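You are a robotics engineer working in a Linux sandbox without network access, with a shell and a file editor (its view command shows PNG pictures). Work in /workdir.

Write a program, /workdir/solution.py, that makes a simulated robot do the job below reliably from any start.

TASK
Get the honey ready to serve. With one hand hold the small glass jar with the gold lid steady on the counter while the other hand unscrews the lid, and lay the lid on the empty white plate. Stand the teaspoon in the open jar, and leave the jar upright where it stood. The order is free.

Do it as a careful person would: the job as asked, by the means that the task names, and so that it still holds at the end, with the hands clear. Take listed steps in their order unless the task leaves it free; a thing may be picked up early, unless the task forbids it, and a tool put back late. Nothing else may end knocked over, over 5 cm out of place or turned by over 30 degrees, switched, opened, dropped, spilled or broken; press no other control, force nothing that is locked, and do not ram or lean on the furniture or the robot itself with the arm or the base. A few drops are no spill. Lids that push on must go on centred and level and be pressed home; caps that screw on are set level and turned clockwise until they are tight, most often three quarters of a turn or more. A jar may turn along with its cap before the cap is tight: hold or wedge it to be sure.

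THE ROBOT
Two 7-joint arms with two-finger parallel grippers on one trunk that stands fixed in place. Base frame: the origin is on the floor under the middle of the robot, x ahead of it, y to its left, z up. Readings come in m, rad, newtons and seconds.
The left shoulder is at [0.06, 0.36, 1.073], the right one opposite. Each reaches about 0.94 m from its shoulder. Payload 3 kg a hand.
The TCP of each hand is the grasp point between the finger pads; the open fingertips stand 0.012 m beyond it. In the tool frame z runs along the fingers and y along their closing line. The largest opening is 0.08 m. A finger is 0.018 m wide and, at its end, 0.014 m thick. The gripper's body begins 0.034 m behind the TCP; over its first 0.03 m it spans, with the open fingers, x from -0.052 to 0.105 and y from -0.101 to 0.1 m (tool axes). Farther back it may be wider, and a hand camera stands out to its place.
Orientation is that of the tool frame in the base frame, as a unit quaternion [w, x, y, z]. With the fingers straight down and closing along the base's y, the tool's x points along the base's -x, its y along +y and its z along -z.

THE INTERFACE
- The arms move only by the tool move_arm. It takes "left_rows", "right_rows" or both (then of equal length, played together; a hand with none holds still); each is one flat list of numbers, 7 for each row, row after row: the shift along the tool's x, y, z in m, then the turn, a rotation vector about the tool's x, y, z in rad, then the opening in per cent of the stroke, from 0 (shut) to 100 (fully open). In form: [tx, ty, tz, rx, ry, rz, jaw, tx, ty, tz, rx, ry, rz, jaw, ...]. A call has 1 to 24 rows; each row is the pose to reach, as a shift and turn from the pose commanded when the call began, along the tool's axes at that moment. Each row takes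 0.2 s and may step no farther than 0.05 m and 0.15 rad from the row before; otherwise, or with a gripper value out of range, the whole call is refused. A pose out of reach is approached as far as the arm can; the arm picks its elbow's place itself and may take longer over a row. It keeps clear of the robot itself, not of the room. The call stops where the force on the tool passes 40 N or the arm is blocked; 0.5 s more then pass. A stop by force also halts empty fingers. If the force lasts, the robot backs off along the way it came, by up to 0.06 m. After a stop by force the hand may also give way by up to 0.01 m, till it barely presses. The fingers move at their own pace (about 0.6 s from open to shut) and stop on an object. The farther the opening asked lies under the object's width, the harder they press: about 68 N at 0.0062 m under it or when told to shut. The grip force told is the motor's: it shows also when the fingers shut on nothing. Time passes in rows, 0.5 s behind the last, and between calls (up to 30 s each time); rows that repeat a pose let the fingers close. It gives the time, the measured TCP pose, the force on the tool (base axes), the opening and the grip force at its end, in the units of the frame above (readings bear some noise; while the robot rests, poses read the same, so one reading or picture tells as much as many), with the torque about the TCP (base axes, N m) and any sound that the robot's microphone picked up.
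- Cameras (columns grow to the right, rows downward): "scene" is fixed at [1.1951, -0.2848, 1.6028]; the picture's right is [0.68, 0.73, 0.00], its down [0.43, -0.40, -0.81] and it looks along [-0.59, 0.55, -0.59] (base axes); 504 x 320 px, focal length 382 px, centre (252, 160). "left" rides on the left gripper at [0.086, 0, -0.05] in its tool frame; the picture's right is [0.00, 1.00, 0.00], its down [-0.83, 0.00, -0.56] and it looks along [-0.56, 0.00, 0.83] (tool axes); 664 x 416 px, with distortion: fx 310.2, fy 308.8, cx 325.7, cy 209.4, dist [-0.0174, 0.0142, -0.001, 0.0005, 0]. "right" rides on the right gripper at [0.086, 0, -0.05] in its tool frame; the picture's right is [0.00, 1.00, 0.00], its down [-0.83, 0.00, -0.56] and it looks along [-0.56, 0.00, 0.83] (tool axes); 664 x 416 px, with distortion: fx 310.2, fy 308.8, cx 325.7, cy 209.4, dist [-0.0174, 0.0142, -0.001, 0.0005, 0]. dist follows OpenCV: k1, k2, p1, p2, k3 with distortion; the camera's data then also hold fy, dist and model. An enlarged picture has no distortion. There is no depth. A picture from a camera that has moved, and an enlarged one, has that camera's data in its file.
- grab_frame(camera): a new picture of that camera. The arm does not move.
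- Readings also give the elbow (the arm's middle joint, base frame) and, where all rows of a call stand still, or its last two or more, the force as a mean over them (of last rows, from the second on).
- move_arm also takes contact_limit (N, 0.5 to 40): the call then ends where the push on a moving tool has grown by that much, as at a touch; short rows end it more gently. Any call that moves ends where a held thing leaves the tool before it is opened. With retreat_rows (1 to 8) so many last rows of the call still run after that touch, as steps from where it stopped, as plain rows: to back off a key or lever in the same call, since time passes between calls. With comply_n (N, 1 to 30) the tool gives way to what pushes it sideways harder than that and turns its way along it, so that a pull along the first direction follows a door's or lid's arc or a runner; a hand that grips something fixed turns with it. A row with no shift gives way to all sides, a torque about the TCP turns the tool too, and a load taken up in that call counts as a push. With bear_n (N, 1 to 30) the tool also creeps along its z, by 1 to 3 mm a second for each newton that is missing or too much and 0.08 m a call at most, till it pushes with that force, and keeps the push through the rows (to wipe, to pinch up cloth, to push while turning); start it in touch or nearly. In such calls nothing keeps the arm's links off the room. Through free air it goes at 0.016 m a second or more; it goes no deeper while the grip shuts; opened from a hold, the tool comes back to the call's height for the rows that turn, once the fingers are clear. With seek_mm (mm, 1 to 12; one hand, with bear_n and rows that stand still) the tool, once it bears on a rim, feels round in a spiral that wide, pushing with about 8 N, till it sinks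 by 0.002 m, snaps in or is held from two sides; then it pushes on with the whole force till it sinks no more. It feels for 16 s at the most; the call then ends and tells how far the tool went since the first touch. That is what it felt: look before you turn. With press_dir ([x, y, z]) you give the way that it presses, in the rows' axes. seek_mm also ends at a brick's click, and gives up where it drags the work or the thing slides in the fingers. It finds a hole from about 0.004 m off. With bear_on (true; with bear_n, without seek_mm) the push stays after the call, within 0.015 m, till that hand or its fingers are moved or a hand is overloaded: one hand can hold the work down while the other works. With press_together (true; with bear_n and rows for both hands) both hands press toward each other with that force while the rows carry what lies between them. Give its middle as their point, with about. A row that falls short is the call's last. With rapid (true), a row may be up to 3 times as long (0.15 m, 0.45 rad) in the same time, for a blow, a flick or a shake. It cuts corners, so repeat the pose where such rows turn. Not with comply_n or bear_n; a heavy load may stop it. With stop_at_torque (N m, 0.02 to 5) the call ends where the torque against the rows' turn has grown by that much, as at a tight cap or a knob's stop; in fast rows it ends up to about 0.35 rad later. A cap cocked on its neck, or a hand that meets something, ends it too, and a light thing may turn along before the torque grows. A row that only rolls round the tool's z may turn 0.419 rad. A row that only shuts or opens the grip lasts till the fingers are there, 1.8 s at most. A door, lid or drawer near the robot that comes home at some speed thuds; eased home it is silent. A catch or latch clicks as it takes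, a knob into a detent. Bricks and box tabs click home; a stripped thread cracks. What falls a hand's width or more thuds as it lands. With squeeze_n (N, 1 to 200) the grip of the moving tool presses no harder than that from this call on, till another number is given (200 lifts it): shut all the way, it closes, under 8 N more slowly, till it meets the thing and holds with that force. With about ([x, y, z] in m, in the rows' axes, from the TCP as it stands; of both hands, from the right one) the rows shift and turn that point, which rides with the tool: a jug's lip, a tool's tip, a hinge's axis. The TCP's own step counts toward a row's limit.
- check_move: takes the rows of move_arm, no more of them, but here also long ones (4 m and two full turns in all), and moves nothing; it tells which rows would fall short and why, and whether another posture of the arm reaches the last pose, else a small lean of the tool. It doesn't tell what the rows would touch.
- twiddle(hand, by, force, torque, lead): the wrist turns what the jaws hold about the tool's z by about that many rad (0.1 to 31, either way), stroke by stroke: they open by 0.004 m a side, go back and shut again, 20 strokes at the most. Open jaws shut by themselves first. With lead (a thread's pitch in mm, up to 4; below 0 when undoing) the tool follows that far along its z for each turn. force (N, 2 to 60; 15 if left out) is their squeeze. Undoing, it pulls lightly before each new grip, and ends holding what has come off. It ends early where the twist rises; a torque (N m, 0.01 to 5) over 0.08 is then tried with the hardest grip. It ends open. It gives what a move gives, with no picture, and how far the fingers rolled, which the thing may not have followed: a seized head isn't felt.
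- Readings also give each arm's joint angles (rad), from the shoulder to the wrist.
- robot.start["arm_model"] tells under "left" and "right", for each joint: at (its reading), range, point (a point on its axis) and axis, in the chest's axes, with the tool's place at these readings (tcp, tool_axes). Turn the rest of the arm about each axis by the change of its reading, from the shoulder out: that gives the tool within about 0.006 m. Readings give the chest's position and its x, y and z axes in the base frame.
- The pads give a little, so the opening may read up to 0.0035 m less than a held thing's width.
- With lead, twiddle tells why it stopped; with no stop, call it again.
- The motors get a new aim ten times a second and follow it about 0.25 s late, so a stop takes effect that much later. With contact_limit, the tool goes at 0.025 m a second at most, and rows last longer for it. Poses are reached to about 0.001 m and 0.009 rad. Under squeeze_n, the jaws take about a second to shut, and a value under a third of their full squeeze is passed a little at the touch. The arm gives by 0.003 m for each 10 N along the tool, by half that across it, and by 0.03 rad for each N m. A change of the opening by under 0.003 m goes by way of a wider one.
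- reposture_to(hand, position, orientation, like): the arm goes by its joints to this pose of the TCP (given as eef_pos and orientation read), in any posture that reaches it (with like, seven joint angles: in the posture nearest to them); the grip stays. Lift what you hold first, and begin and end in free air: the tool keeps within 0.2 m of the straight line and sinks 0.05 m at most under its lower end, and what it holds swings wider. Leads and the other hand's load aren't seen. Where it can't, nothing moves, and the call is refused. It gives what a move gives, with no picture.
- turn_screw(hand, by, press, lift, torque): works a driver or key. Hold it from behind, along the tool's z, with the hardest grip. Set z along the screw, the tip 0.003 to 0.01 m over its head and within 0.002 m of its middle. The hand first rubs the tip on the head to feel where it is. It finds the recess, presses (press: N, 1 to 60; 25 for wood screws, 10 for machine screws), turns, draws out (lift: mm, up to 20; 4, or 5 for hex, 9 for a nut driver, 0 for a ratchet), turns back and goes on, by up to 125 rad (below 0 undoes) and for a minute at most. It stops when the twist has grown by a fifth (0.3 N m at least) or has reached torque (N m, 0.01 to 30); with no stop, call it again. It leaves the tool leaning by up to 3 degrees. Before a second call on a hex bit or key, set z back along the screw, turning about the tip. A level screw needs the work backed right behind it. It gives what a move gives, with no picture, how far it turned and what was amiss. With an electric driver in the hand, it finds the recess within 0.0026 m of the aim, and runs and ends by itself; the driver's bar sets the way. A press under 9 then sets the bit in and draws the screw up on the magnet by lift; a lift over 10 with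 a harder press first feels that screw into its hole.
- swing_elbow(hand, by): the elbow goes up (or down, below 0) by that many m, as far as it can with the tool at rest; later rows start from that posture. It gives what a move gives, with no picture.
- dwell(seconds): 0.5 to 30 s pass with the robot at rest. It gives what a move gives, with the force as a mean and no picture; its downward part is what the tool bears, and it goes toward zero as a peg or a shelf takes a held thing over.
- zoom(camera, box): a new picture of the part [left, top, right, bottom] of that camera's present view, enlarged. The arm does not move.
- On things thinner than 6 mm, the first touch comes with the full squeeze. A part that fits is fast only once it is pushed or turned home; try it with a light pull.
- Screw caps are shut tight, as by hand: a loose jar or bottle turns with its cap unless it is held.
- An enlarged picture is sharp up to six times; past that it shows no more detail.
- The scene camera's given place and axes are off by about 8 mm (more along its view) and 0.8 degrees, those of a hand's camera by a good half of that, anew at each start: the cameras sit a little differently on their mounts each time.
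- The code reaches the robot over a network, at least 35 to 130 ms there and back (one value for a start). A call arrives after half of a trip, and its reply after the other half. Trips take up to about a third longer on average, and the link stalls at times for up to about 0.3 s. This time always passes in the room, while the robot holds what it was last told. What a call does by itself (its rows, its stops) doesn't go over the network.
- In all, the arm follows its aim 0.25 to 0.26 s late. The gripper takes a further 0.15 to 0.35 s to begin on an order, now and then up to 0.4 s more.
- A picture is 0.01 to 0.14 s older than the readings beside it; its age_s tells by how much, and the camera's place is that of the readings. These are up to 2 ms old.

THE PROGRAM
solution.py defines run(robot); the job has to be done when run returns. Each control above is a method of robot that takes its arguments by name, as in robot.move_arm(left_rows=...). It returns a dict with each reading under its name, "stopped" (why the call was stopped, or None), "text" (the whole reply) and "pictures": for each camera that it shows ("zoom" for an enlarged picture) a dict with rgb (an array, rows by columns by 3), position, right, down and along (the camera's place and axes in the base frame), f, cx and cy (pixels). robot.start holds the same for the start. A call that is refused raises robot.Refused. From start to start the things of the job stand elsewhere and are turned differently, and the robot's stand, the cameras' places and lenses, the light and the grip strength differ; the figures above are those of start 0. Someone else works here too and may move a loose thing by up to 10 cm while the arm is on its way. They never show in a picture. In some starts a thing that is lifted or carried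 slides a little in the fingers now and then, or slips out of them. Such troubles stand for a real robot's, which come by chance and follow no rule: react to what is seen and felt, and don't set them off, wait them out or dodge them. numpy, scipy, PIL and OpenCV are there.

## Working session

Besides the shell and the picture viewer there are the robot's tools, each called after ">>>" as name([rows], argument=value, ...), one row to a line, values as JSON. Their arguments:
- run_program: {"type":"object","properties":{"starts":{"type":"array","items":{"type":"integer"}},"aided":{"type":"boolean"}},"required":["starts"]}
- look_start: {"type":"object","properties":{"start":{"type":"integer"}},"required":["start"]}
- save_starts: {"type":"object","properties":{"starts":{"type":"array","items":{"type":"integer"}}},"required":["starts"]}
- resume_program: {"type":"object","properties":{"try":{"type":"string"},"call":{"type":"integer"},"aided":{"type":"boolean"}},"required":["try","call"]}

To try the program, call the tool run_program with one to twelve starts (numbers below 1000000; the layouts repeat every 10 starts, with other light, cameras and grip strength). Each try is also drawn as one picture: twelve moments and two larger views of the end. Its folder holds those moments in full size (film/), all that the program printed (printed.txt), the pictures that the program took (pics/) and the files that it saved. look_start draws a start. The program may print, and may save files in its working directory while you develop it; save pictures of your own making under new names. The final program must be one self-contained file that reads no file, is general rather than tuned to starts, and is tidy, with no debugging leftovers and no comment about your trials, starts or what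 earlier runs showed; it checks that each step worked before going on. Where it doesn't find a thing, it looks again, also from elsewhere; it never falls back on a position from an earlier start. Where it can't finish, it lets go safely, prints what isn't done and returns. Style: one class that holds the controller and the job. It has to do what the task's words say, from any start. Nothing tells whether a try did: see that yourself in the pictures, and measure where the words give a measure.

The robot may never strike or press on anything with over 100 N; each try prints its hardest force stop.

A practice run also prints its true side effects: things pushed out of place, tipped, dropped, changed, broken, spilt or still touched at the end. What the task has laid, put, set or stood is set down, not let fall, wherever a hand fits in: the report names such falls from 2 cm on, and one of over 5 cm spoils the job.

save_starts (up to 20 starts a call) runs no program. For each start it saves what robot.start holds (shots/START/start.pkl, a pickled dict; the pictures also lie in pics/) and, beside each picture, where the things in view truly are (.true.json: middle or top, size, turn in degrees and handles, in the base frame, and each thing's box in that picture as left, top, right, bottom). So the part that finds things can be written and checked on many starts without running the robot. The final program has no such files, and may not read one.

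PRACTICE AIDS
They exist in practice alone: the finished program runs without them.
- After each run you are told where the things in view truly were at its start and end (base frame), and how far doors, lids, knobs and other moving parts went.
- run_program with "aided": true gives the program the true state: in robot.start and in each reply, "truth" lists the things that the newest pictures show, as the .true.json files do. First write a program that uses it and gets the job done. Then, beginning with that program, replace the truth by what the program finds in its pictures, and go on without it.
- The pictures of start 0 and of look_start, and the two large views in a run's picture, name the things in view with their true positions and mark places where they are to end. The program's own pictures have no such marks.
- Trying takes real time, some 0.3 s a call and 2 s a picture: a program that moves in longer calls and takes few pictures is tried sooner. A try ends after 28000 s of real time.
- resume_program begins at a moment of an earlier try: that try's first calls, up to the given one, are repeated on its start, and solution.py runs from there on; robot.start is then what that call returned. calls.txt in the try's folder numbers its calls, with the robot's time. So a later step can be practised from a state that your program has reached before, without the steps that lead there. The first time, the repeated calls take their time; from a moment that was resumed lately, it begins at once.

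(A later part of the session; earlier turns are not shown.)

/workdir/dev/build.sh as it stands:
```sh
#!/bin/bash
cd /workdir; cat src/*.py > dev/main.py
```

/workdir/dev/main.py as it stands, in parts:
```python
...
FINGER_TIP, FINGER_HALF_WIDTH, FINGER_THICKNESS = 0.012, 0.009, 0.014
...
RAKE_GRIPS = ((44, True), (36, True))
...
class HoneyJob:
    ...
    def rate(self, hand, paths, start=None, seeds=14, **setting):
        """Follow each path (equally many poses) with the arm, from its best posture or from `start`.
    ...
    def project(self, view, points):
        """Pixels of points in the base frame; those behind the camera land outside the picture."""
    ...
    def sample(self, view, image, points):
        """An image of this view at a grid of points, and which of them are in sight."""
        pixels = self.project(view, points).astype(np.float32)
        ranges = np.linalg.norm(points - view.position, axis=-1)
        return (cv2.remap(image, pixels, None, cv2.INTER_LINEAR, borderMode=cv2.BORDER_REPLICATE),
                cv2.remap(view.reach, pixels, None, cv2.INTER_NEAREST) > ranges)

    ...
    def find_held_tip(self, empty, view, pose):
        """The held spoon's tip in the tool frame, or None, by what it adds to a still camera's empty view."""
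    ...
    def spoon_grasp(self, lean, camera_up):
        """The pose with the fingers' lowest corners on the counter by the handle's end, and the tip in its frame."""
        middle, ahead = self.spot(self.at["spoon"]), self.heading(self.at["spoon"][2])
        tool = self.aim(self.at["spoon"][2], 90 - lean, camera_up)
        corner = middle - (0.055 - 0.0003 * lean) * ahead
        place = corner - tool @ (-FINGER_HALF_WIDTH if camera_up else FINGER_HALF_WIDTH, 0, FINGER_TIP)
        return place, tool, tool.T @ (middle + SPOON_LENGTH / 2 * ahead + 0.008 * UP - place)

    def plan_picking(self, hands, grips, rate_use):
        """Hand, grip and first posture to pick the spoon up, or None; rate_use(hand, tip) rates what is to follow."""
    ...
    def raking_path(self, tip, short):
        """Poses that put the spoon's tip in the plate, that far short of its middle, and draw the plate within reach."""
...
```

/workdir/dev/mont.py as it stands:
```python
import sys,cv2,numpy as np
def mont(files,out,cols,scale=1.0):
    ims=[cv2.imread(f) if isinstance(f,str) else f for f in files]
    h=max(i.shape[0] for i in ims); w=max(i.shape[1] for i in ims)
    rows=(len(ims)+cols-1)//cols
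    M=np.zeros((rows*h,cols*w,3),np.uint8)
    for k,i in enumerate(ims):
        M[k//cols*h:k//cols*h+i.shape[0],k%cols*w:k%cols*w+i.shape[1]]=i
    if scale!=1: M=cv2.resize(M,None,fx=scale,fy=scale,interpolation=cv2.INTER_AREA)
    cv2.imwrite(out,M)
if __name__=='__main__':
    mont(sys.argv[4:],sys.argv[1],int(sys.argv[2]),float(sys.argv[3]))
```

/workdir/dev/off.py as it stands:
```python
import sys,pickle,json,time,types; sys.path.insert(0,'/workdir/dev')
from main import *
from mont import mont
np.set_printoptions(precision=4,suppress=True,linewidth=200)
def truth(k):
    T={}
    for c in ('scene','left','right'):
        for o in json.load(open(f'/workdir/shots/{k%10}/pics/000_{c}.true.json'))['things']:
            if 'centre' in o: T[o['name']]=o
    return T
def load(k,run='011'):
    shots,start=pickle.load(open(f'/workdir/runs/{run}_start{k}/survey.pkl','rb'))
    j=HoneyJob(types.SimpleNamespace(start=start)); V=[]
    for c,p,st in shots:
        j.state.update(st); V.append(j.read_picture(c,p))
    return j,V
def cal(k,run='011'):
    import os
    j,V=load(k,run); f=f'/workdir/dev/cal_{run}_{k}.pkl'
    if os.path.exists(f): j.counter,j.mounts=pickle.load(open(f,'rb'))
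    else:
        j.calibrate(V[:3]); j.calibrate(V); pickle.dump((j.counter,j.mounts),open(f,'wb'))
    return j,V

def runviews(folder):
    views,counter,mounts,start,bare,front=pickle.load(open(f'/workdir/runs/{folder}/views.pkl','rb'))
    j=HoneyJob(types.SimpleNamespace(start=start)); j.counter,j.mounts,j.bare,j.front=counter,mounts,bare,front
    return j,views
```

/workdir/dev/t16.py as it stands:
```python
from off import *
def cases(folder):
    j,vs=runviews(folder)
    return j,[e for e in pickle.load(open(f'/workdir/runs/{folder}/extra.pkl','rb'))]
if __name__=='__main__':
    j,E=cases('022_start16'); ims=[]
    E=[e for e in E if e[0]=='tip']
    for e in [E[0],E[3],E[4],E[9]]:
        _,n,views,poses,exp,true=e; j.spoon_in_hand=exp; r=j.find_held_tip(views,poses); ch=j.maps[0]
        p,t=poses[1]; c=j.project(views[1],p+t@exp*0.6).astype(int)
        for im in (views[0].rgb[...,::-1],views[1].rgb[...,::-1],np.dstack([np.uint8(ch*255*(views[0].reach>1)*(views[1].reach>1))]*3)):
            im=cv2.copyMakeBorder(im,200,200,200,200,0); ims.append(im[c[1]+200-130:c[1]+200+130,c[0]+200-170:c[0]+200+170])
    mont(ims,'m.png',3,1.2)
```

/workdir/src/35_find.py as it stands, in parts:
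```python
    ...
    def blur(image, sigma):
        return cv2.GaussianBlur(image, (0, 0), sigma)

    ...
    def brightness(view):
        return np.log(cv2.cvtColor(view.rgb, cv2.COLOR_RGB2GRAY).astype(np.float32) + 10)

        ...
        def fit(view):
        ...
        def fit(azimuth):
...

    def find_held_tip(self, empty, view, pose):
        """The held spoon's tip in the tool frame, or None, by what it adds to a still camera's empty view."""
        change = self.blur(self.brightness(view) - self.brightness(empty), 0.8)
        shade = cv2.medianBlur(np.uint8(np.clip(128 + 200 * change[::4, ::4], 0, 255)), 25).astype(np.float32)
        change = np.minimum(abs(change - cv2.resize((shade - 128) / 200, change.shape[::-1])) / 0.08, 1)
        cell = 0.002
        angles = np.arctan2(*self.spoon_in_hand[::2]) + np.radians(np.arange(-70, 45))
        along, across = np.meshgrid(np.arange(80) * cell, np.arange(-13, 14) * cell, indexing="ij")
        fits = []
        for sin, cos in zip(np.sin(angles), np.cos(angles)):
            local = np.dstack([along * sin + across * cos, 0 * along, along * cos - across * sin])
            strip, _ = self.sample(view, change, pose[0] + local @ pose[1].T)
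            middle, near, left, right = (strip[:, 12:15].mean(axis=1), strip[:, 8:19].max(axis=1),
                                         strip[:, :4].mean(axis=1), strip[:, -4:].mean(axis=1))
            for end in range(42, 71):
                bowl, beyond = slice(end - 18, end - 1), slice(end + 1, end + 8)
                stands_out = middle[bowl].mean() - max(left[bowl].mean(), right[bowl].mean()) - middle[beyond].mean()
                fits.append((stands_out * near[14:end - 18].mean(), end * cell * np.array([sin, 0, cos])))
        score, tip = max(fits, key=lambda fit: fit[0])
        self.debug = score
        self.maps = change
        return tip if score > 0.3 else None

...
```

```bash
cd /workdir && sed -n '/fetch_spoon/,$p' runs/026_start16/log.txt | cut -c1-220 | head -130
```

```text
[89 177s] == fetch_spoon [] 
[89 177s] == pick_spoon ['right', (10, True)] 
[90 180s] reposture_to left {} p [0.4198 0.4204 1.2648] F [0.2, -0.3, 0.3] T [-0.02, 0.0, -0.01] w 0.0796 clr [0.231 0.269] 
[91 182s] reposture_to right {} p [ 0.6864 -0.1321  1.1483] F [0.3, 0.2, 0.2] T [-0.02, 0.02, 0.02] w 0.0801 clr [0.212 0.118] 
[92 184s] reposture_to right {} p [ 0.7555 -0.071   1.0812] F [0.4, -0.5, 1.1] T [0.0, 0.01, -0.02] w 0.0801 clr [0.15  0.129] 
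[94 185s]     find_spoon 1 -> [  0.762  -0.078 126.   ] score 3.86 err mm [ 2. -1.]
[95 189s] move_arm right {} p [ 0.789  -0.1166  0.995 ] F [0.1, -0.3, -0.6] T [0.0, -0.02, 0.0] w 0.0298 clr [0.143 0.046] 
[96 191s] move_arm right {} p [ 0.7873 -0.1147  0.9656] F [-0.4, -0.7, 0.4] T [0.02, -0.04, -0.01] w 0.0298 clr [0.125 0.018] 
[97 196s] move_arm right {'contact_limit': 2.5} p [ 0.7883 -0.1144  0.9386] F [0.3, 0.6, 0.7] T [-0.02, 0.02, 0.0] w 0.0298 clr [ 0.097 -0.001] ['stopped in row 22 (right hand): the force on the tool changed by as mu']
[98 199s] move_arm right {'squeeze_n': 6} p [ 0.7883 -0.1145  0.9386] F [0.0, 0.7, 0.4] T [-0.01, -0.01, -0.03] w 0.0088 clr [ 0.097 -0.011] 
[99 200s] move_arm right {'squeeze_n': 60} p [ 0.7883 -0.1146  0.9387] F [-0.4, 0.0, 0.3] T [0.01, 0.01, 0.01] w 0.0074 clr [ 0.097 -0.011] 
[100 202s] move_arm right {} p [ 0.7884 -0.1148  0.9991] F [0.7, 0.5, -1.0] T [-0.02, -0.01, 0.01] w 0.0074 clr [0.145 0.054] 
[100 202s]    TRUTH teaspoon [ 0.761 -0.077  0.992] 126.0 0
[100 202s] == stand_spoon [] 
[101 204s] reposture_to right {} p [ 0.7475 -0.2042  1.1013] F [-0.1, 0.6, -0.1] T [0.01, -0.01, 0.0] w 0.0074 clr [0.189 0.071] 
[101 204s]    TRUTH teaspoon [ 0.701 -0.198  1.095] 175.0 20
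[102 207s] reposture_to right {} p [ 0.6674 -0.2481  1.1478] F [0.4, -0.2, -0.7] T [0.05, 0.0, -0.02] w 0.0074 clr [0.219 0.098] 
[102 207s]    TRUTH teaspoon [ 0.632 -0.261  1.12 ] -153.0 50
[103 209s] reposture_to right {} p [ 0.5696 -0.2557  1.159 ] F [-0.1, 0.1, 0.5] T [0.0, 0.0, -0.02] w 0.0074 clr [0.185 0.052] 
[103 209s]    TRUTH teaspoon [ 0.57  -0.247  1.117] 74.0 90
[103 209s] == post_watcher ['left', np.int64(90)] 
[104 211s] reposture_to left {} p [0.5424 0.3733 1.3002] F [0.5, 0.3, -0.1] T [0.0, -0.02, -0.02] w 0.0796 clr [0.237 0.32 ] 
[104 211s]    TRUTH teaspoon [ 0.57  -0.248  1.117] 86.0 90
[105 213s] reposture_to left {} p [0.5743 0.1399 1.3119] F [0.2, -0.8, -0.5] T [0.02, 0.0, 0.05] w 0.0796 clr [0.24  0.298] 
[106 215s] reposture_to left {} p [ 0.4296 -0.068   1.191 ] F [0.5, -0.4, 0.8] T [0.04, 0.01, 0.03] w 0.0796 clr [0.241 0.19 ] 
[106 215s] == aim_spoon ['right', np.int64(90)] 
[108 216s]     find_mouth 1 -> [ 0.5705 -0.165 ] score 0.47 err mm [ 0.5 -0. ]
[109 218s] move_arm right {} p [ 0.5705 -0.1656  1.1589] F [0.0, -0.4, -0.8] T [0.04, 0.0, 0.03] w 0.0074 clr [0.156 0.018] 
[109 218s]    TRUTH teaspoon [ 0.571 -0.157  1.117] 83.0 90
[111 219s]     held_tip expected (77.3, 0.1153) found None true centre (64.7, 0.0426) y -0.0005 score 0.21
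[111 219s] SETBACK aim_spoon the spoon is not to be seen in the hand
[111 219s] SETBACK stand_spoon the spoon is not to be seen in the hand
[111 219s] == recover [] 
[112 220s] move_arm right {} p [ 0.5708 -0.166   1.1612] F [0.9, 0.4, -0.5] T [-0.01, 0.02, -0.01] w 0.0074 clr [0.158 0.021] 
[112 220s]    TRUTH teaspoon [ 0.571 -0.158  1.119] 81.0 90
[112 220s] == stand_spoon [] 
[113 222s] reposture_to left {} p [0.5815 0.1565 1.3062] F [0.2, -0.2, 0.2] T [0.01, 0.02, -0.03] w 0.0796 clr [0.24  0.285] 
[114 224s] reposture_to left {} p [0.5364 0.3923 1.2941] F [-0.5, 0.7, 0.5] T [0.05, 0.03, -0.01] w 0.0796 clr [0.237 0.313] 
[115 226s] reposture_to left {} p [0.4199 0.4205 1.265 ] F [-0.3, 0.6, -0.4] T [0.0, -0.01, 0.02] w 0.0796 clr [0.233 0.268] 
[116 227s] reposture_to right {} p [ 0.5474 -0.2521  1.1593] F [0.4, 0.7, -0.6] T [-0.03, -0.02, 0.04] w 0.0074 clr [0.202 0.051] 
[116 227s]    TRUTH teaspoon [ 0.549 -0.244  1.117] 69.0 91
[116 227s] == post_watcher ['left', np.int64(75)] 
[117 230s] reposture_to left {} p [0.4864 0.1713 1.28  ] F [0.3, 0.3, -0.4] T [0.02, -0.02, -0.01] w 0.0796 clr [0.231 0.303] 
[117 230s]    TRUTH teaspoon [ 0.549 -0.244  1.117] 36.0 90
[118 231s] reposture_to left {} p [0.4908 0.019  1.2801] F [-0.4, 0.3, -0.6] T [-0.01, 0.0, -0.04] w 0.0796 clr [0.229 0.273] 
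[119 233s] reposture_to left {} p [ 0.4609 -0.0343  1.1916] F [-0.7, 0.0, 0.1] T [0.02, 0.01, 0.01] w 0.0796 clr [0.224 0.19 ] 
[119 233s] == aim_spoon ['right', np.int64(75)] 
[121 234s]     find_mouth 1 -> [ 0.5699 -0.1649] score 0.44 err mm [-0.1  0.1]
[122 236s] move_arm right {} p [ 0.57   -0.1646  1.1585] F [0.1, 0.0, -0.6] T [-0.01, 0.0, 0.0] w 0.0074 clr [0.155 0.017] 
[122 236s]    TRUTH teaspoon [ 0.572 -0.157  1.116] 78.0 91
[124 237s]     held_tip expected (77.3, 0.1153) found None true centre (64.8, 0.0434) y -0.0001 score 0.07
[124 237s] SETBACK aim_spoon the spoon is not to be seen in the hand
[124 237s] SETBACK stand_spoon the spoon is not to be seen in the hand
[124 237s] == recover [] 
[125 238s] move_arm right {} p [ 0.57   -0.1651  1.1605] F [0.7, 1.4, -0.3] T [-0.01, -0.04, -0.01] w 0.0074 clr [0.157 0.02 ] 
[125 238s]    TRUTH teaspoon [ 0.572 -0.157  1.118] 77.0 91
[125 238s] == put_away [] 
[126 240s] reposture_to left {} p [0.4992 0.0229 1.2762] F [0.1, 0.3, -0.6] T [0.03, -0.04, 0.03] w 0.0796 clr [0.23  0.199] 
[127 242s] reposture_to left {} p [0.4961 0.1751 1.2749] F [0.5, 1.1, 0.7] T [-0.01, 0.02, 0.0] w 0.0796 clr [0.231 0.295] 
[128 244s] reposture_to left {} p [0.42   0.4205 1.2643] F [0.5, 0.4, 0.1] T [0.0, 0.0, -0.02] w 0.0796 clr [0.232 0.268] 
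[129 245s] reposture_to right {} p [ 0.5528 -0.209   1.1752] F [-0.5, -0.5, -0.8] T [0.04, -0.02, -0.01] w 0.007 clr [0.216 0.066] 
[129 245s]    TRUTH teaspoon [ 0.571 -0.212  1.14 ] -35.0 77
[130 247s] reposture_to right {} p [ 0.559  -0.3065  1.1319] F [0.2, 1.0, -0.2] T [-0.02, -0.03, -0.03] w 0.007 clr [0.242 0.139] 
[130 247s]    TRUTH teaspoon [ 0.594 -0.315  1.114] -19.0 33
[131 249s] reposture_to right {} p [ 0.5852 -0.3601  1.0845] F [-0.2, 0.2, -0.3] T [-0.05, -0.01, 0.01] w 0.007 clr [0.215 0.122] 
[131 249s]    TRUTH teaspoon [ 0.622 -0.36   1.069] 0.0 12
[132 253s] move_arm right {'contact_limit': 2.5} p [ 0.5848 -0.36    0.9855] F [0.3, 0.3, 0.4] T [0.01, -0.01, -0.01] w 0.007 clr [0.142 0.03 ] 
[132 253s]    TRUTH teaspoon [ 0.621 -0.36   0.97 ] 0.0 12
[133 259s] move_arm right {'contact_limit': 2.5} p [ 0.5848 -0.3613  0.9493] F [0.3, -0.8, -0.3] T [-0.02, -0.01, 0.02] w 0.0066 clr [ 0.114 -0.006] 
[133 259s]    TRUTH teaspoon [ 0.621 -0.361  0.937] 0.0 9
[134 261s] move_arm right {'contact_limit': 2.5} p [ 0.5852 -0.3598  0.9398] F [1.0, 0.4, 0.0] T [0.01, -0.02, -0.02] w 0.0066 clr [ 0.107 -0.016] ['stopped in row 8 (right hand): the force on the tool changed by as muc'
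[134 261s]    TRUTH teaspoon [ 0.622 -0.36   0.932] 0.0 8
[135 263s] move_arm right {'squeeze_n': 200} p [ 0.5853 -0.3597  0.9398] F [-0.2, -0.8, -0.3] T [0.01, 0.02, -0.01] w 0.0244 clr [0.107 0.003] 
[135 263s]    TRUTH teaspoon [ 0.622 -0.36   0.932] 0.0 5
[136 265s] move_arm right {} p [ 0.5787 -0.3591  1.0148] F [-0.6, 0.0, -0.6] T [-0.04, 0.04, 0.02] w 0.0244 clr [0.164 0.071] 
[137 267s] move_arm right {} p [ 0.5796 -0.3593  1.0837] F [-0.4, 0.2, 0.9] T [0.01, 0.02, 0.02] w 0.0244 clr [0.214 0.121] 
[138 269s] move_arm right {'squeeze_n': 200} p [ 0.5797 -0.3593  1.0836] F [-0.2, 0.6, 0.0] T [-0.01, 0.02, 0.01] w 0.0793 clr [0.214 0.117] 
[138 269s] == locate [] ['spoon']
[139 270s] reposture_to right {} p [ 0.5874 -0.3599  1.1552] F [-0.3, -0.8, 0.0] T [-0.01, 0.0, 0.0] w 0.0793 clr [0.241 0.163] 
[141 271s]     find_spoon 1 -> [ 0.6189 -0.3599 -1.    ] score 3.46 err mm [-3.1  0.1]
[141 271s] == fetch_spoon [] 
[141 271s] == pick_spoon ['right', (25, True)] 
[142 277s] reposture_to right {} p [ 0.581  -0.3592  1.077 ] F [-0.9, -0.1, 1.1] T [0.01, 0.02, 0.0] w 0.0793 clr [0.194 0.107] 
[144 278s]     find_spoon 1 -> [ 0.6189 -0.3599 -1.    ] score 3.98 err mm [-3.1  0.1]
[145 282s] move_arm right {} p [ 0.5739 -0.36    0.9977] F [-0.1, -0.3, -0.1] T [0.01, 0.0, -0.01] w 0.0299 clr [0.149 0.049] 
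[146 284s] move_arm right {} p [ 0.5746 -0.3588  0.9645] F [0.6, 0.0, -0.5] T [0.01, -0.04, 0.0] w 0.0299 clr [0.115 0.017] 
[147 288s] move_arm right {'contact_limit': 2.5} p [ 0.5754 -0.3578  0.9401] F [0.4, -0.1, 1.0] T [0.03, -0.02, 0.0] w 0.0299 clr [ 0.091 -0.002] ['stopped in row 20 (right hand): the force on the tool changed by as mu']
[148 292s] move_arm right {'squeeze_n': 6} p [ 0.5759 -0.3582  0.94  ] F [-0.6, 0.1, 0.0] T [0.02, 0.0, 0.02] w 0.0086 clr [ 0.091 -0.01 ] 
[149 294s] move_arm right {'squeeze_n': 60} p [ 0.5759 -0.3582  0.94  ] F [-0.6, -0.4, 0.3] T [0.0, 0.02, -0.01] w 0.0072 clr [ 0.091 -0.01 ] 
[150 296s] move_arm right {} p [ 0.5739 -0.3603  0.9992] F [0.0, 0.5, 0.3] T [0.03, 0.0, -0.01] w 0.0001 clr [0.152 0.052] ['stopped in row 7 (right hand): the held thing left the tool; the comma']
[150 296s]    TRUTH teaspoon [ 0.613 -0.358  0.932] -3.0 13
[150 296s] SETBACK pick_spoon the spoon has slipped out of the right hand
[150 296s] SETBACK fetch_spoon the spoon has slipped out of the right hand
[150 296s] == recover [] 
[151 298s] move_arm right {'squeeze_n': 200} p [ 0.5739 -0.3603  0.9992] F [0.7, 0.7, -0.1] T [-0.01, -0.01, 0.02] w 0.0179 clr [0.152 0.063] 
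[152 300s] move_arm right {} p [ 0.5417 -0.358   1.0672] F [-0.5, -0.5, -0.1] T [0.0, -0.03, 0.01] w 0.0179 clr [0.202 0.108] 
[153 301s] move_arm right {} p [ 0.5432 -0.3599  1.0884] F [0.2, 0.6, 0.1] T [-0.02, -0.04, 0.01] w 0.0179 clr [0.219 0.125] 
[154 303s] move_arm right {'squeeze_n': 200} p [ 0.5432 -0.36    1.0882] F [-0.5, 0.2, -0.5] T [-0.03, 0.01, -0.04] w 0.0795 clr [0.219 0.121] 
[154 303s] == locate [] ['spoon']
[155 304s] reposture_to right {} p [ 0.5761 -0.3611  1.156 ] F [-1.3, 0.3, 0.0] T [0.01, 0.0, -0.04] w 0.0795 clr [0.24  0.164] 
[157 305s]     find_spoon 1 -> [ 0.6096 -0.3591 -1.    ] score 3.11 err mm [-3.4 -1.1]
[157 305s] == fetch_spoon [] 
[157 305s] == pick_spoon ['right', (25, True)] 
[158 311s] reposture_to right {} p [ 0.5715 -0.3585  1.0769] F [-0.9, 0.4, -0.5] T [-0.01, 0.04, 0.02] w 0.0795 clr [0.2   0.109] 
[160 312s]     find_spoon 1 -> [ 0.6096 -0.3591 -1.    ] score 3.61 err mm [-3.4 -1.1]
[161 316s] move_arm right {} p [ 0.564  -0.3583  0.9995] F [-0.2, 0.3, -0.1] T [0.0, -0.03, 0.0] w 0.0298 clr [0.15  0.051] 
[162 318s] move_arm right {} p [ 0.5654 -0.3587  0.9642] F [0.2, 0.5, 0.3] T [-0.04, 0.01, -0.01] w 0.0298 clr [0.115 0.016] 
[163 322s] move_arm right {'contact_limit': 2.5} p [ 0.5659 -0.3579  0.9399] F [0.2, -0.2, 0.4] T [-0.03, 0.02, 0.02] w 0.0298 clr [ 0.091 -0.002] ['stopped in row 19 (right hand): the force on the tool changed by as mu'
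[164 327s] move_arm right {'squeeze_n': 6} p [ 0.5662 -0.3586  0.9401] F [1.3, -0.2, -0.2] T [-0.03, -0.01, 0.02] w 0.0074 clr [ 0.091 -0.01 ] 
[165 328s] move_arm right {'squeeze_n': 60} p [ 0.5662 -0.3586  0.9401] F [-0.7, 0.2, -0.7] T [0.0, -0.01, -0.01] w 0.0073 clr [ 0.091 -0.01 ] 
[166 330s] move_arm right {} p [ 0.5645 -0.3591  0.9986] F [0.9, -0.6, 0.0] T [0.01, 0.01, -0.08] w 0.0073 clr [0.153 0.051] 
[166 330s]    TRUTH teaspoon [ 0.612 -0.36   0.991] -2.0 13
[166 330s] == stand_spoon [] 
[167 332s] reposture_to right {} p [ 0.5416 -0.3275  1.053 ] F [0.1, 0.5, -0.1] T [-0.01, 0.01, 0.0] w 0.0073 clr [0.198 0.058] 
[167 332s]    TRUTH teaspoon [ 0.57  -0.355  1.025] -52.0 35
[168 334s] reposture_to right {} p [ 0.5293 -0.2663  1.1227] F [0.5, -0.4, 1.0] T [-0.04, -0.03, -0.02] w 0.0001 clr [0.221 0.081] ['heard: thud', 'stopped (right hand): the held thing left the tool; the commanded pose']
[168 334s]    TRUTH teaspoon [ 0.346 -0.252  0.359] -157.0 83
[168 334s] SETBACK stand_spoon the spoon has slipped out of the right hand
[168 334s] == recover [] 
[169 336s] move_arm right {'squeeze_n': 200} p [ 0.53   -0.2661  1.1219] F [-0.5, -1.4, -0.3] T [0.02, -0.01, -0.01] w 0.018 clr [0.22 0.11] ['heard: thud, thud']
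[169 336s]    TRUTH teaspoon [ 0.484 -0.169  0.007] -94.0 5
[170 338s] move_arm right {'squeeze_n': 200} p [ 0.53   -0.2661  1.1219] F [-0.6, 0.7, -0.2] T [0.02, -0.01, -0.01] w 0.0797 clr [0.22  0.112] 
[170 338s] == locate [] ['spoon']
[171 340s] reposture_to right {} p [ 0.4945 -0.2533  1.1149] F [-0.1, -0.2, -0.5] T [0.01, 0.01, 0.01] w 0.0797 clr [0.216 0.104] 
[172 342s] reposture_to right {} p [ 0.4929 -0.2575  1.1555] F [0.8, -0.4, -0.2] T [0.03, -0.03, 0.0] w 0.0797 clr [0.234 0.127] 
[174 343s]     find_spoon 1 -> None score 1.11 err mm None
[175 347s] reposture_to right {} p [ 0.5831 -0.1784  1.1548] F [-0.2, -0.5, 1.2] T [0.02, 0.04, 0.01] w 0.0797 clr [0.207 0.12 ] 
[177 348s]     find_spoon 2 -> None score 1.48 err mm None
[178 352s] reposture_to right {} p [ 0.5695 -0.3611  1.1553] F [-0.6, 0.5, 0.3] T [-0.01, 0.0, -0.01] w 0.0797 clr [0.223 0.175] 
[180 354s]     find_spoon 3 -> None score 1.57 err mm None
```

```bash
cd /workdir && grep -v "move_arm\|reposture_to" runs/026_start2/log.txt | cut -c1-200
```

```text
[0 0s]    TRUTH honey jar [0.844 0.137 0.973] -74.0 0
[0 0s]    TRUTH side plate [1.112 0.196 0.935] 111.0 0
[0 0s]    TRUTH teaspoon [ 0.677 -0.071  0.932] -54.0 0
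[0 0s] == survey [] 
[6 4s] == tour [] 
[8 12s]    TRUTH lid [0.844 0.137 1.017] -74.0 0
[35 42s]     find_lid 11 -> [0.8432 0.1364] score [ 0.91 -1.    0.67] err mm [-0.8 -0.6]
[35 42s]     find_plate 11 -> [1.11  0.196] score [0.39 0.71] err mm [-2.  0.]
[35 42s]     find_spoon 11 -> [  0.674  -0.068 308.   ] score 2.73 err mm [-3.  3.]
[35 42s] == fetch_rake [] 
[35 42s] == move_jar [0.15] 
[35 42s] == carry_jar ['left', np.int64(-60)] 
[37 76s] == take_jar ['left', np.int64(-60)] 
[41 81s]     find_lid 1 -> [0.8428 0.1372] score [0.92 0.63] err mm [-1.2  0.2]
[44 84s]     find_lid 1 -> [0.8444 0.1348] score [0.93 0.51] err mm [ 0.4 -2.2]
[47 92s]    TRUTH honey jar [0.843 0.137 0.993] -74.0 0
[47 92s]    TRUTH lid [0.843 0.136 1.038] -74.0 0
[48 98s]    TRUTH honey jar [0.719 0.122 0.995] -74.0 0
[48 98s]    TRUTH lid [0.719 0.122 1.04 ] -74.0 0
[49 102s]    TRUTH honey jar [0.719 0.122 0.973] -74.0 0
[49 102s]    TRUTH lid [0.719 0.122 1.018] -74.0 0
[52 108s] == locate [] ['jar']
[56 112s]     find_lid 1 -> [0.7188 0.1221] score [0.91 0.72] err mm [-0.2  0.1]
[56 112s] == fetch_rake [] 
[56 112s] SETBACK fetch_rake the plate is out of reach
[56 112s] == recover [] 
[56 112s] == fetch_rake [] 
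[56 112s] SETBACK fetch_rake the plate is out of reach
[56 112s] == recover [] 
[56 112s] == fetch_rake [] 
[56 112s] SETBACK fetch_rake the plate is out of reach
[56 112s] == recover [] 
[56 112s] == fetch_rake [] 
[56 112s] SETBACK fetch_rake the plate is out of reach
[56 112s] == recover [] 
[56 112s] == wind_up [] 
[56 112s] == recover [] 
[56 112s] == return_jar [] 
[56 112s] == carry_jar ['left', np.int64(-90)] 
[56 112s] == take_jar ['left', np.int64(-90)] 
[59 119s]     find_lid 1 -> [0.7184 0.1225] score [0.91 0.59] err mm [-0.6  0.5]
[62 122s]     find_lid 1 -> [0.7188 0.1209] score [0.92 0.51] err mm [-0.2 -1.1]
[65 130s]    TRUTH honey jar [0.719 0.122 0.992] -74.0 0
[65 130s]    TRUTH lid [0.719 0.122 1.036] -74.0 0
[66 136s]    TRUTH honey jar [0.844 0.137 0.995] -74.0 1
[66 136s]    TRUTH lid [0.844 0.137 1.04 ] -74.0 1
[67 140s]    TRUTH honey jar [0.844 0.136 0.973] -74.0 1
[67 140s]    TRUTH lid [0.844 0.137 1.018] -74.0 1
```

```bash
cd /workdir/dev && cat > t22.py <<'EOF'
from t16 import *
ims=[]
for f in sys.argv[1:]:
  j,E=cases(f)
  for e in E:
    if e[0]!='tip': continue
    _,n,empty,view,pose,exp,true=e; j.spoon_in_hand=exp; r=j.find_held_tip(empty,view,pose); print(f,n,r,j.debug)
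    p,t=pose; c=j.project(view,p+t@exp*0.5).astype(int)
    for k,im in enumerate((empty.rgb[...,::-1],view.rgb[...,::-1],np.dstack([np.uint8(j.maps*255)]*3))):
        im=im.copy()
        if k==2:
            for q,col in ((exp,(0,0,255)),(r,(0,255,0))):
                if q is not None: cv2.circle(im,tuple(j.project(view,p+t@q).astype(int).tolist()),3,col,1)
        im=cv2.copyMakeBorder(im,200,200,200,200,0); ims.append(im[c[1]+200-110:c[1]+200+130,c[0]+200-150:c[0]+200+150])
mont(ims,'m.png',3 if len(ims)<10 else 6,1.6 if len(ims)<10 else 0.9)
EOF
python3 t22.py 026_start16
```

```text
026_start16 111 None 0.21457109
026_start16 124 None 0.06695086
```

View /workdir/dev/m.png

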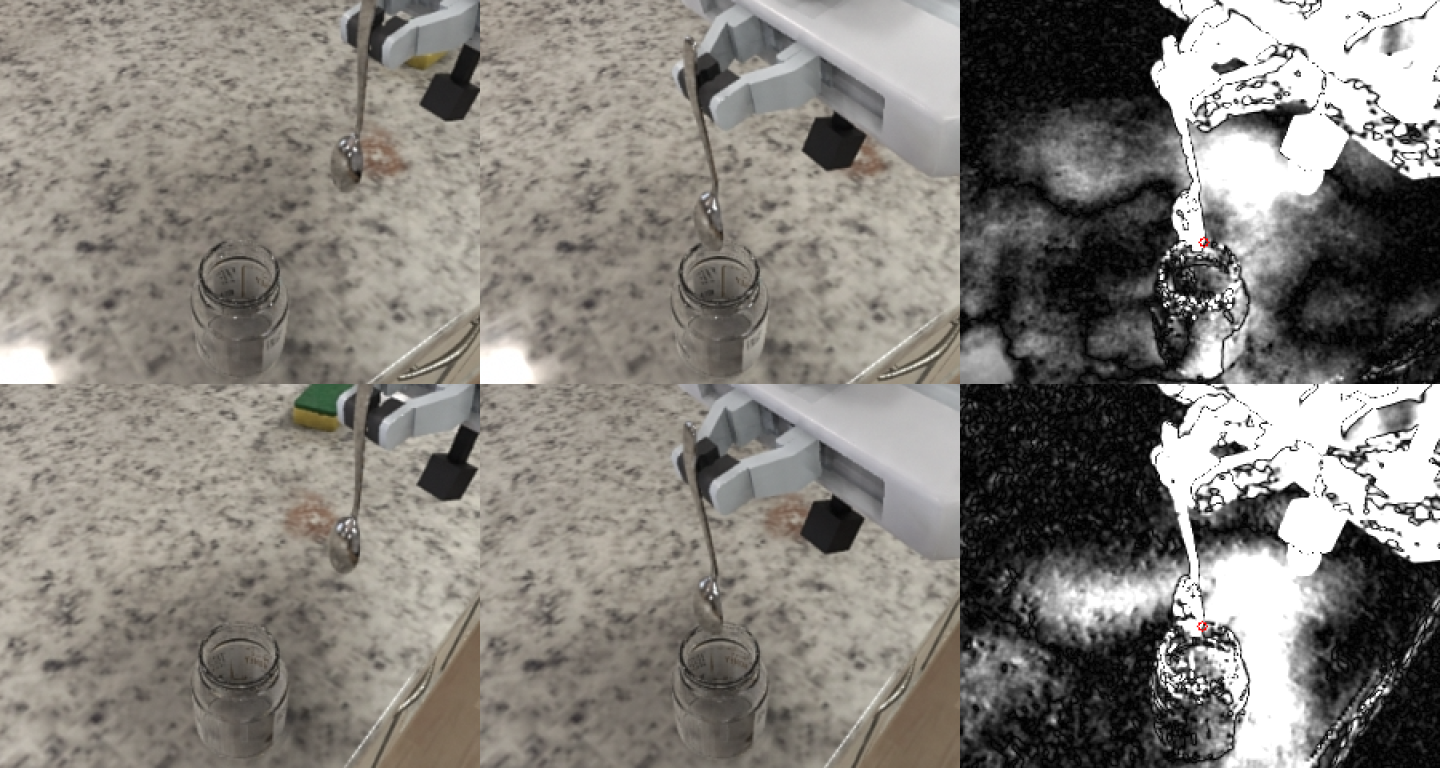

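```bash
cd /workdir && cat > dev/ed.py <<'EOF'
import re
def sub(path,old,new):
    path='/workdir/'+path
    s=open(path).read(); assert s.count(old)==1,(path,old,s.count(old)); open(path,'w').write(s.replace(old,new))
def replace_def(path,name,new):
    path='/workdir/'+path
    s=open(path).read()
    m=re.search(r'    def '+name+r'\(.*?(?=\n    def |\n    @|\n    # ---|\n\ndef |\Z)',s,re.S); assert m,name
    open(path,'w').write(s[:m.start()]+new.strip('\n')+'\n'+s[m.end():])
EOF
cd dev && python3 - <<'EOF'
from ed import *
replace_def('src/35_find.py','find_held_tip','''
    def find_held_tip(self, empty, view, pose):
        """The held spoon's tip in the tool frame, or None, by the detail that it adds to a still camera's view."""
        change = self.brightness(view) - self.brightness(empty)
        change = abs(self.blur(change, 0.8) - self.blur(change, 2.5))
        noise = np.percentile(change, 30) * 2
        change = np.clip((self.blur(change, 1.2) - noise) / (0.02 + noise), 0, 1)
        pivot = np.array([0, 0, FINGER_TIP / 2])
        length = np.linalg.norm(self.spoon_in_hand - pivot)
        backs, across = np.meshgrid(np.arange(0.004, 0.08, 0.002), np.arange(-14, 15) * 0.002, indexing="ij")
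        bowl, fits = backs[:, 0] < 0.038, []
        for angle in np.arctan2(*self.spoon_in_hand[::2]) + np.radians(np.arange(-70, 45)):
            way, aside = np.array([np.sin(angle), 0, np.cos(angle)]), np.array([np.cos(angle), 0, -np.sin(angle)])
            local = pivot + (length - backs)[..., None] * way + across[..., None] * aside
            strip, _ = self.sample(view, change, pose[0] + local @ pose[1].T)
            stands_out = strip[bowl, 11:18].mean() - max(strip[bowl, :4].mean(), strip[bowl, -4:].mean())
            fits.append((stands_out * strip[~bowl, 9:20].max(axis=1).mean(), pivot + length * way))
        score, tip = max(fits, key=lambda fit: fit[0])
        self.debug = score
        self.maps = change
        return tip if score > 0.3 else None
''')
EOF
./build.sh; python3 t22.py 026_start16
```

```text
026_start16 111 [0.1099 0.     0.0368] 0.96352845
026_start16 124 [0.1094 0.     0.0388] 0.85432744
```

View /workdir/dev/m.png

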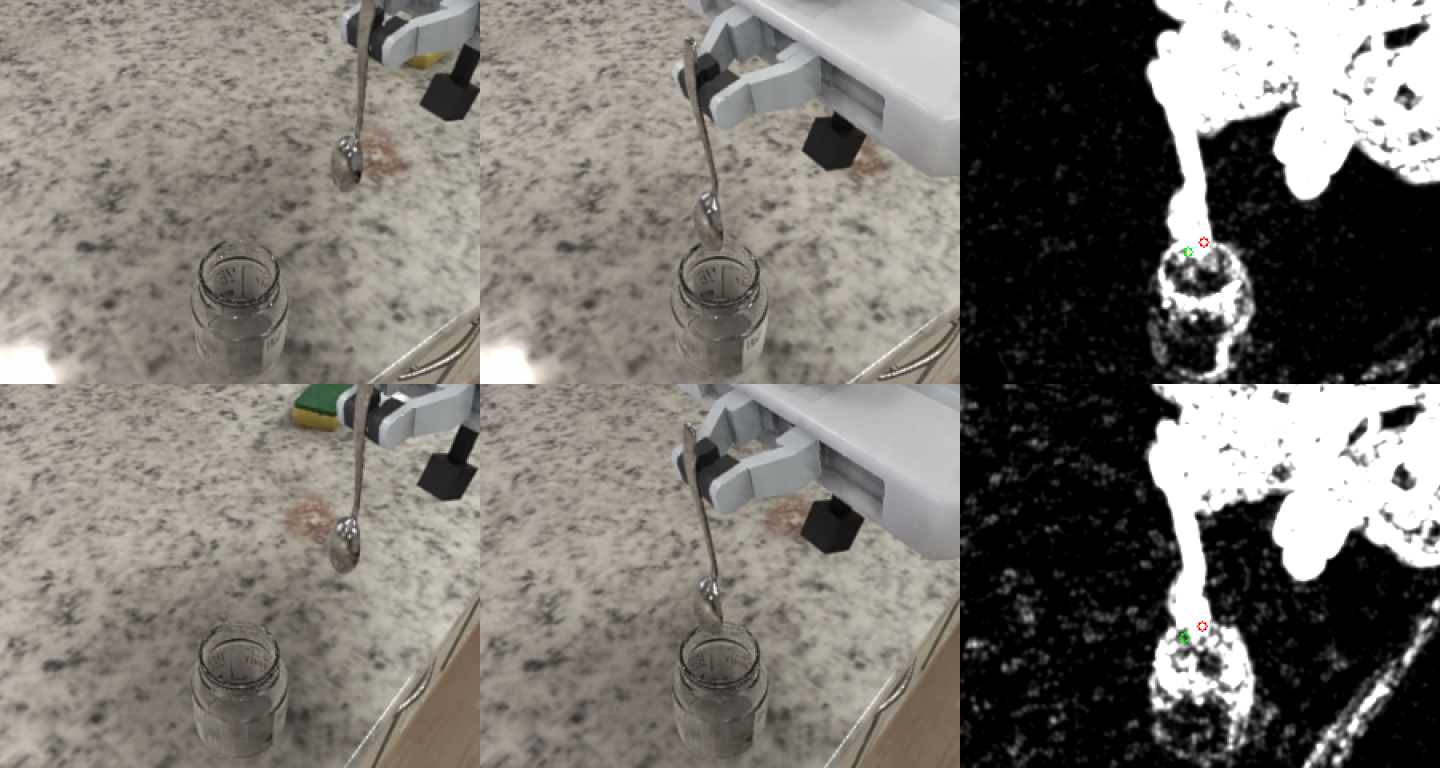

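```bash
cd /workdir/dev && cat >> off.py <<'EOF'

def snap(folder,n):
    j,views=runviews(folder)
    S=pickle.load(open(f'/workdir/runs/{folder}/snaps.pkl','rb'))
    j.__dict__.update(pickle.loads(S[n])); return j,views
EOF
cat > t23.py <<'EOF'
from off import *
j,views=snap('026_start2',56); print(j.at,j.front)
h='left'
print(j.plan_picking([h],RAKE_GRIPS,lambda *a:1), j.plan_picking(['right'],RAKE_GRIPS,lambda *a:1))
for g in RAKE_GRIPS:
    tip=j.spoon_grasp(*g)[2]; print(g,tip,np.degrees(np.arctan2(*tip[::2])))
    for short in (0.04,0.05,0.06,0.07):
        P=j.raking_path(tip,short)
        print(short,[np.linalg.norm(p[:2]-[0.06,0.36]).round(3) for p,_ in P],[(p[2]-j.counter).round(3) for p,_ in P],j.rate(h,[[p] for p in P],touching=('plate','spoon'),jaw=0,other=False)[0].round(1),j.rate(h,[[p] for p in P],touching=('plate','spoon','jar'),jaw=0,other=False)[0].round(1))
EOF
python3 t23.py
```

```text
{'jar': array([0.7188, 0.1221]), 'plate': array([1.11 , 0.196]), 'spoon': array([  0.674,  -0.068, 308.   ])} 0.52
('left', (36, True), array([ 0.0746,  0.6353,  0.7196,  1.365 , -0.3893,  1.0344, -3.2512])) ('right', (44, True), array([ 0.3342,  0.3914,  0.198 ,  1.5351, -0.3588,  1.2046, -1.5915]))
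(44, True) [ 0.077  -0.      0.0839] 42.53407784013012
0.04 [np.float64(0.852), np.float64(0.912), np.float64(0.912), np.float64(0.765), np.float64(0.765), np.float64(0.735)] [np.float64(0.159), np.float64(0.064), np.float64(0.039), np.float64(0.039), np.float64(0.064), np.float64(0.159)] [ 2.9 -1.  -1.   2.   2.6  2.9] [ 2.9 -1.  -1.   2.9  2.9  2.9]
0.05 [np.float64(0.842), np.float64(0.902), np.float64(0.902), np.float64(0.755), np.float64(0.755), np.float64(0.725)] [np.float64(0.159), np.float64(0.064), np.float64(0.039), np.float64(0.039), np.float64(0.064), np.float64(0.159)] [ 2.9  2.2  2.1 -1.   2.2  2.9] [2.9 2.2 1.9 2.9 2.9 2.9]
0.06 [np.float64(0.832), np.float64(0.892), np.float64(0.892), np.float64(0.745), np.float64(0.745), np.float64(0.715)] [np.float64(0.159), np.float64(0.064), np.float64(0.039), np.float64(0.039), np.float64(0.064), np.float64(0.159)] [ 2.9  2.7  1.9 -1.   2.   2.9] [2.9 2.6 2.  2.9 2.9 2.9]
0.07 [np.float64(0.822), np.float64(0.882), np.float64(0.882), np.float64(0.735), np.float64(0.735), np.float64(0.705)] [np.float64(0.159), np.float64(0.064), np.float64(0.039), np.float64(0.039), np.float64(0.064), np.float64(0.159)] [ 2.9  2.6  1.9 -1.  -1.   2.9] [2.9 2.8 2.  2.9 2.9 2.9]
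(36, True) [ 0.0881 -0.      0.0727] 50.48626280218899
0.04 [np.float64(0.852), np.float64(0.912), np.float64(0.912), np.float64(0.764), np.float64(0.764), np.float64(0.734)] [np.float64(0.159), np.float64(0.064), np.float64(0.039), np.float64(0.039), np.float64(0.064), np.float64(0.159)] [ 2.9 -1.  -1.   2.5  2.9  2.9] [ 2.9 -1.  -1.   2.9  2.9  2.9]
0.05 [np.float64(0.842), np.float64(0.902), np.float64(0.902), np.float64(0.754), np.float64(0.754), np.float64(0.724)] [np.float64(0.159), np.float64(0.064), np.float64(0.039), np.float64(0.039), np.float64(0.064), np.float64(0.159)] [ 2.9 -1.  -1.   2.2  2.6  2.9] [ 2.9 -1.  -1.   2.9  2.9  2.9]
0.06 [np.float64(0.832), np.float64(0.892), np.float64(0.892), np.float64(0.744), np.float64(0.744), np.float64(0.714)] [np.float64(0.159), np.float64(0.064), np.float64(0.039), np.float64(0.039), np.float64(0.064), np.float64(0.159)] [ 2.9 -1.  -1.   1.9  2.3  2.9] [ 2.9 -1.  -1.   2.9  2.9  2.9]
0.07 [np.float64(0.822), np.float64(0.882), np.float64(0.882), np.float64(0.734), np.float64(0.734), np.float64(0.704)] [np.float64(0.159), np.float64(0.064), np.float64(0.039), np.float64(0.039), np.float64(0.064), np.float64(0.159)] [ 2.9  2.2  2.3 -1.   2.1  2.9] [2.9 2.2 2.3 2.9 2.9 2.9]
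```

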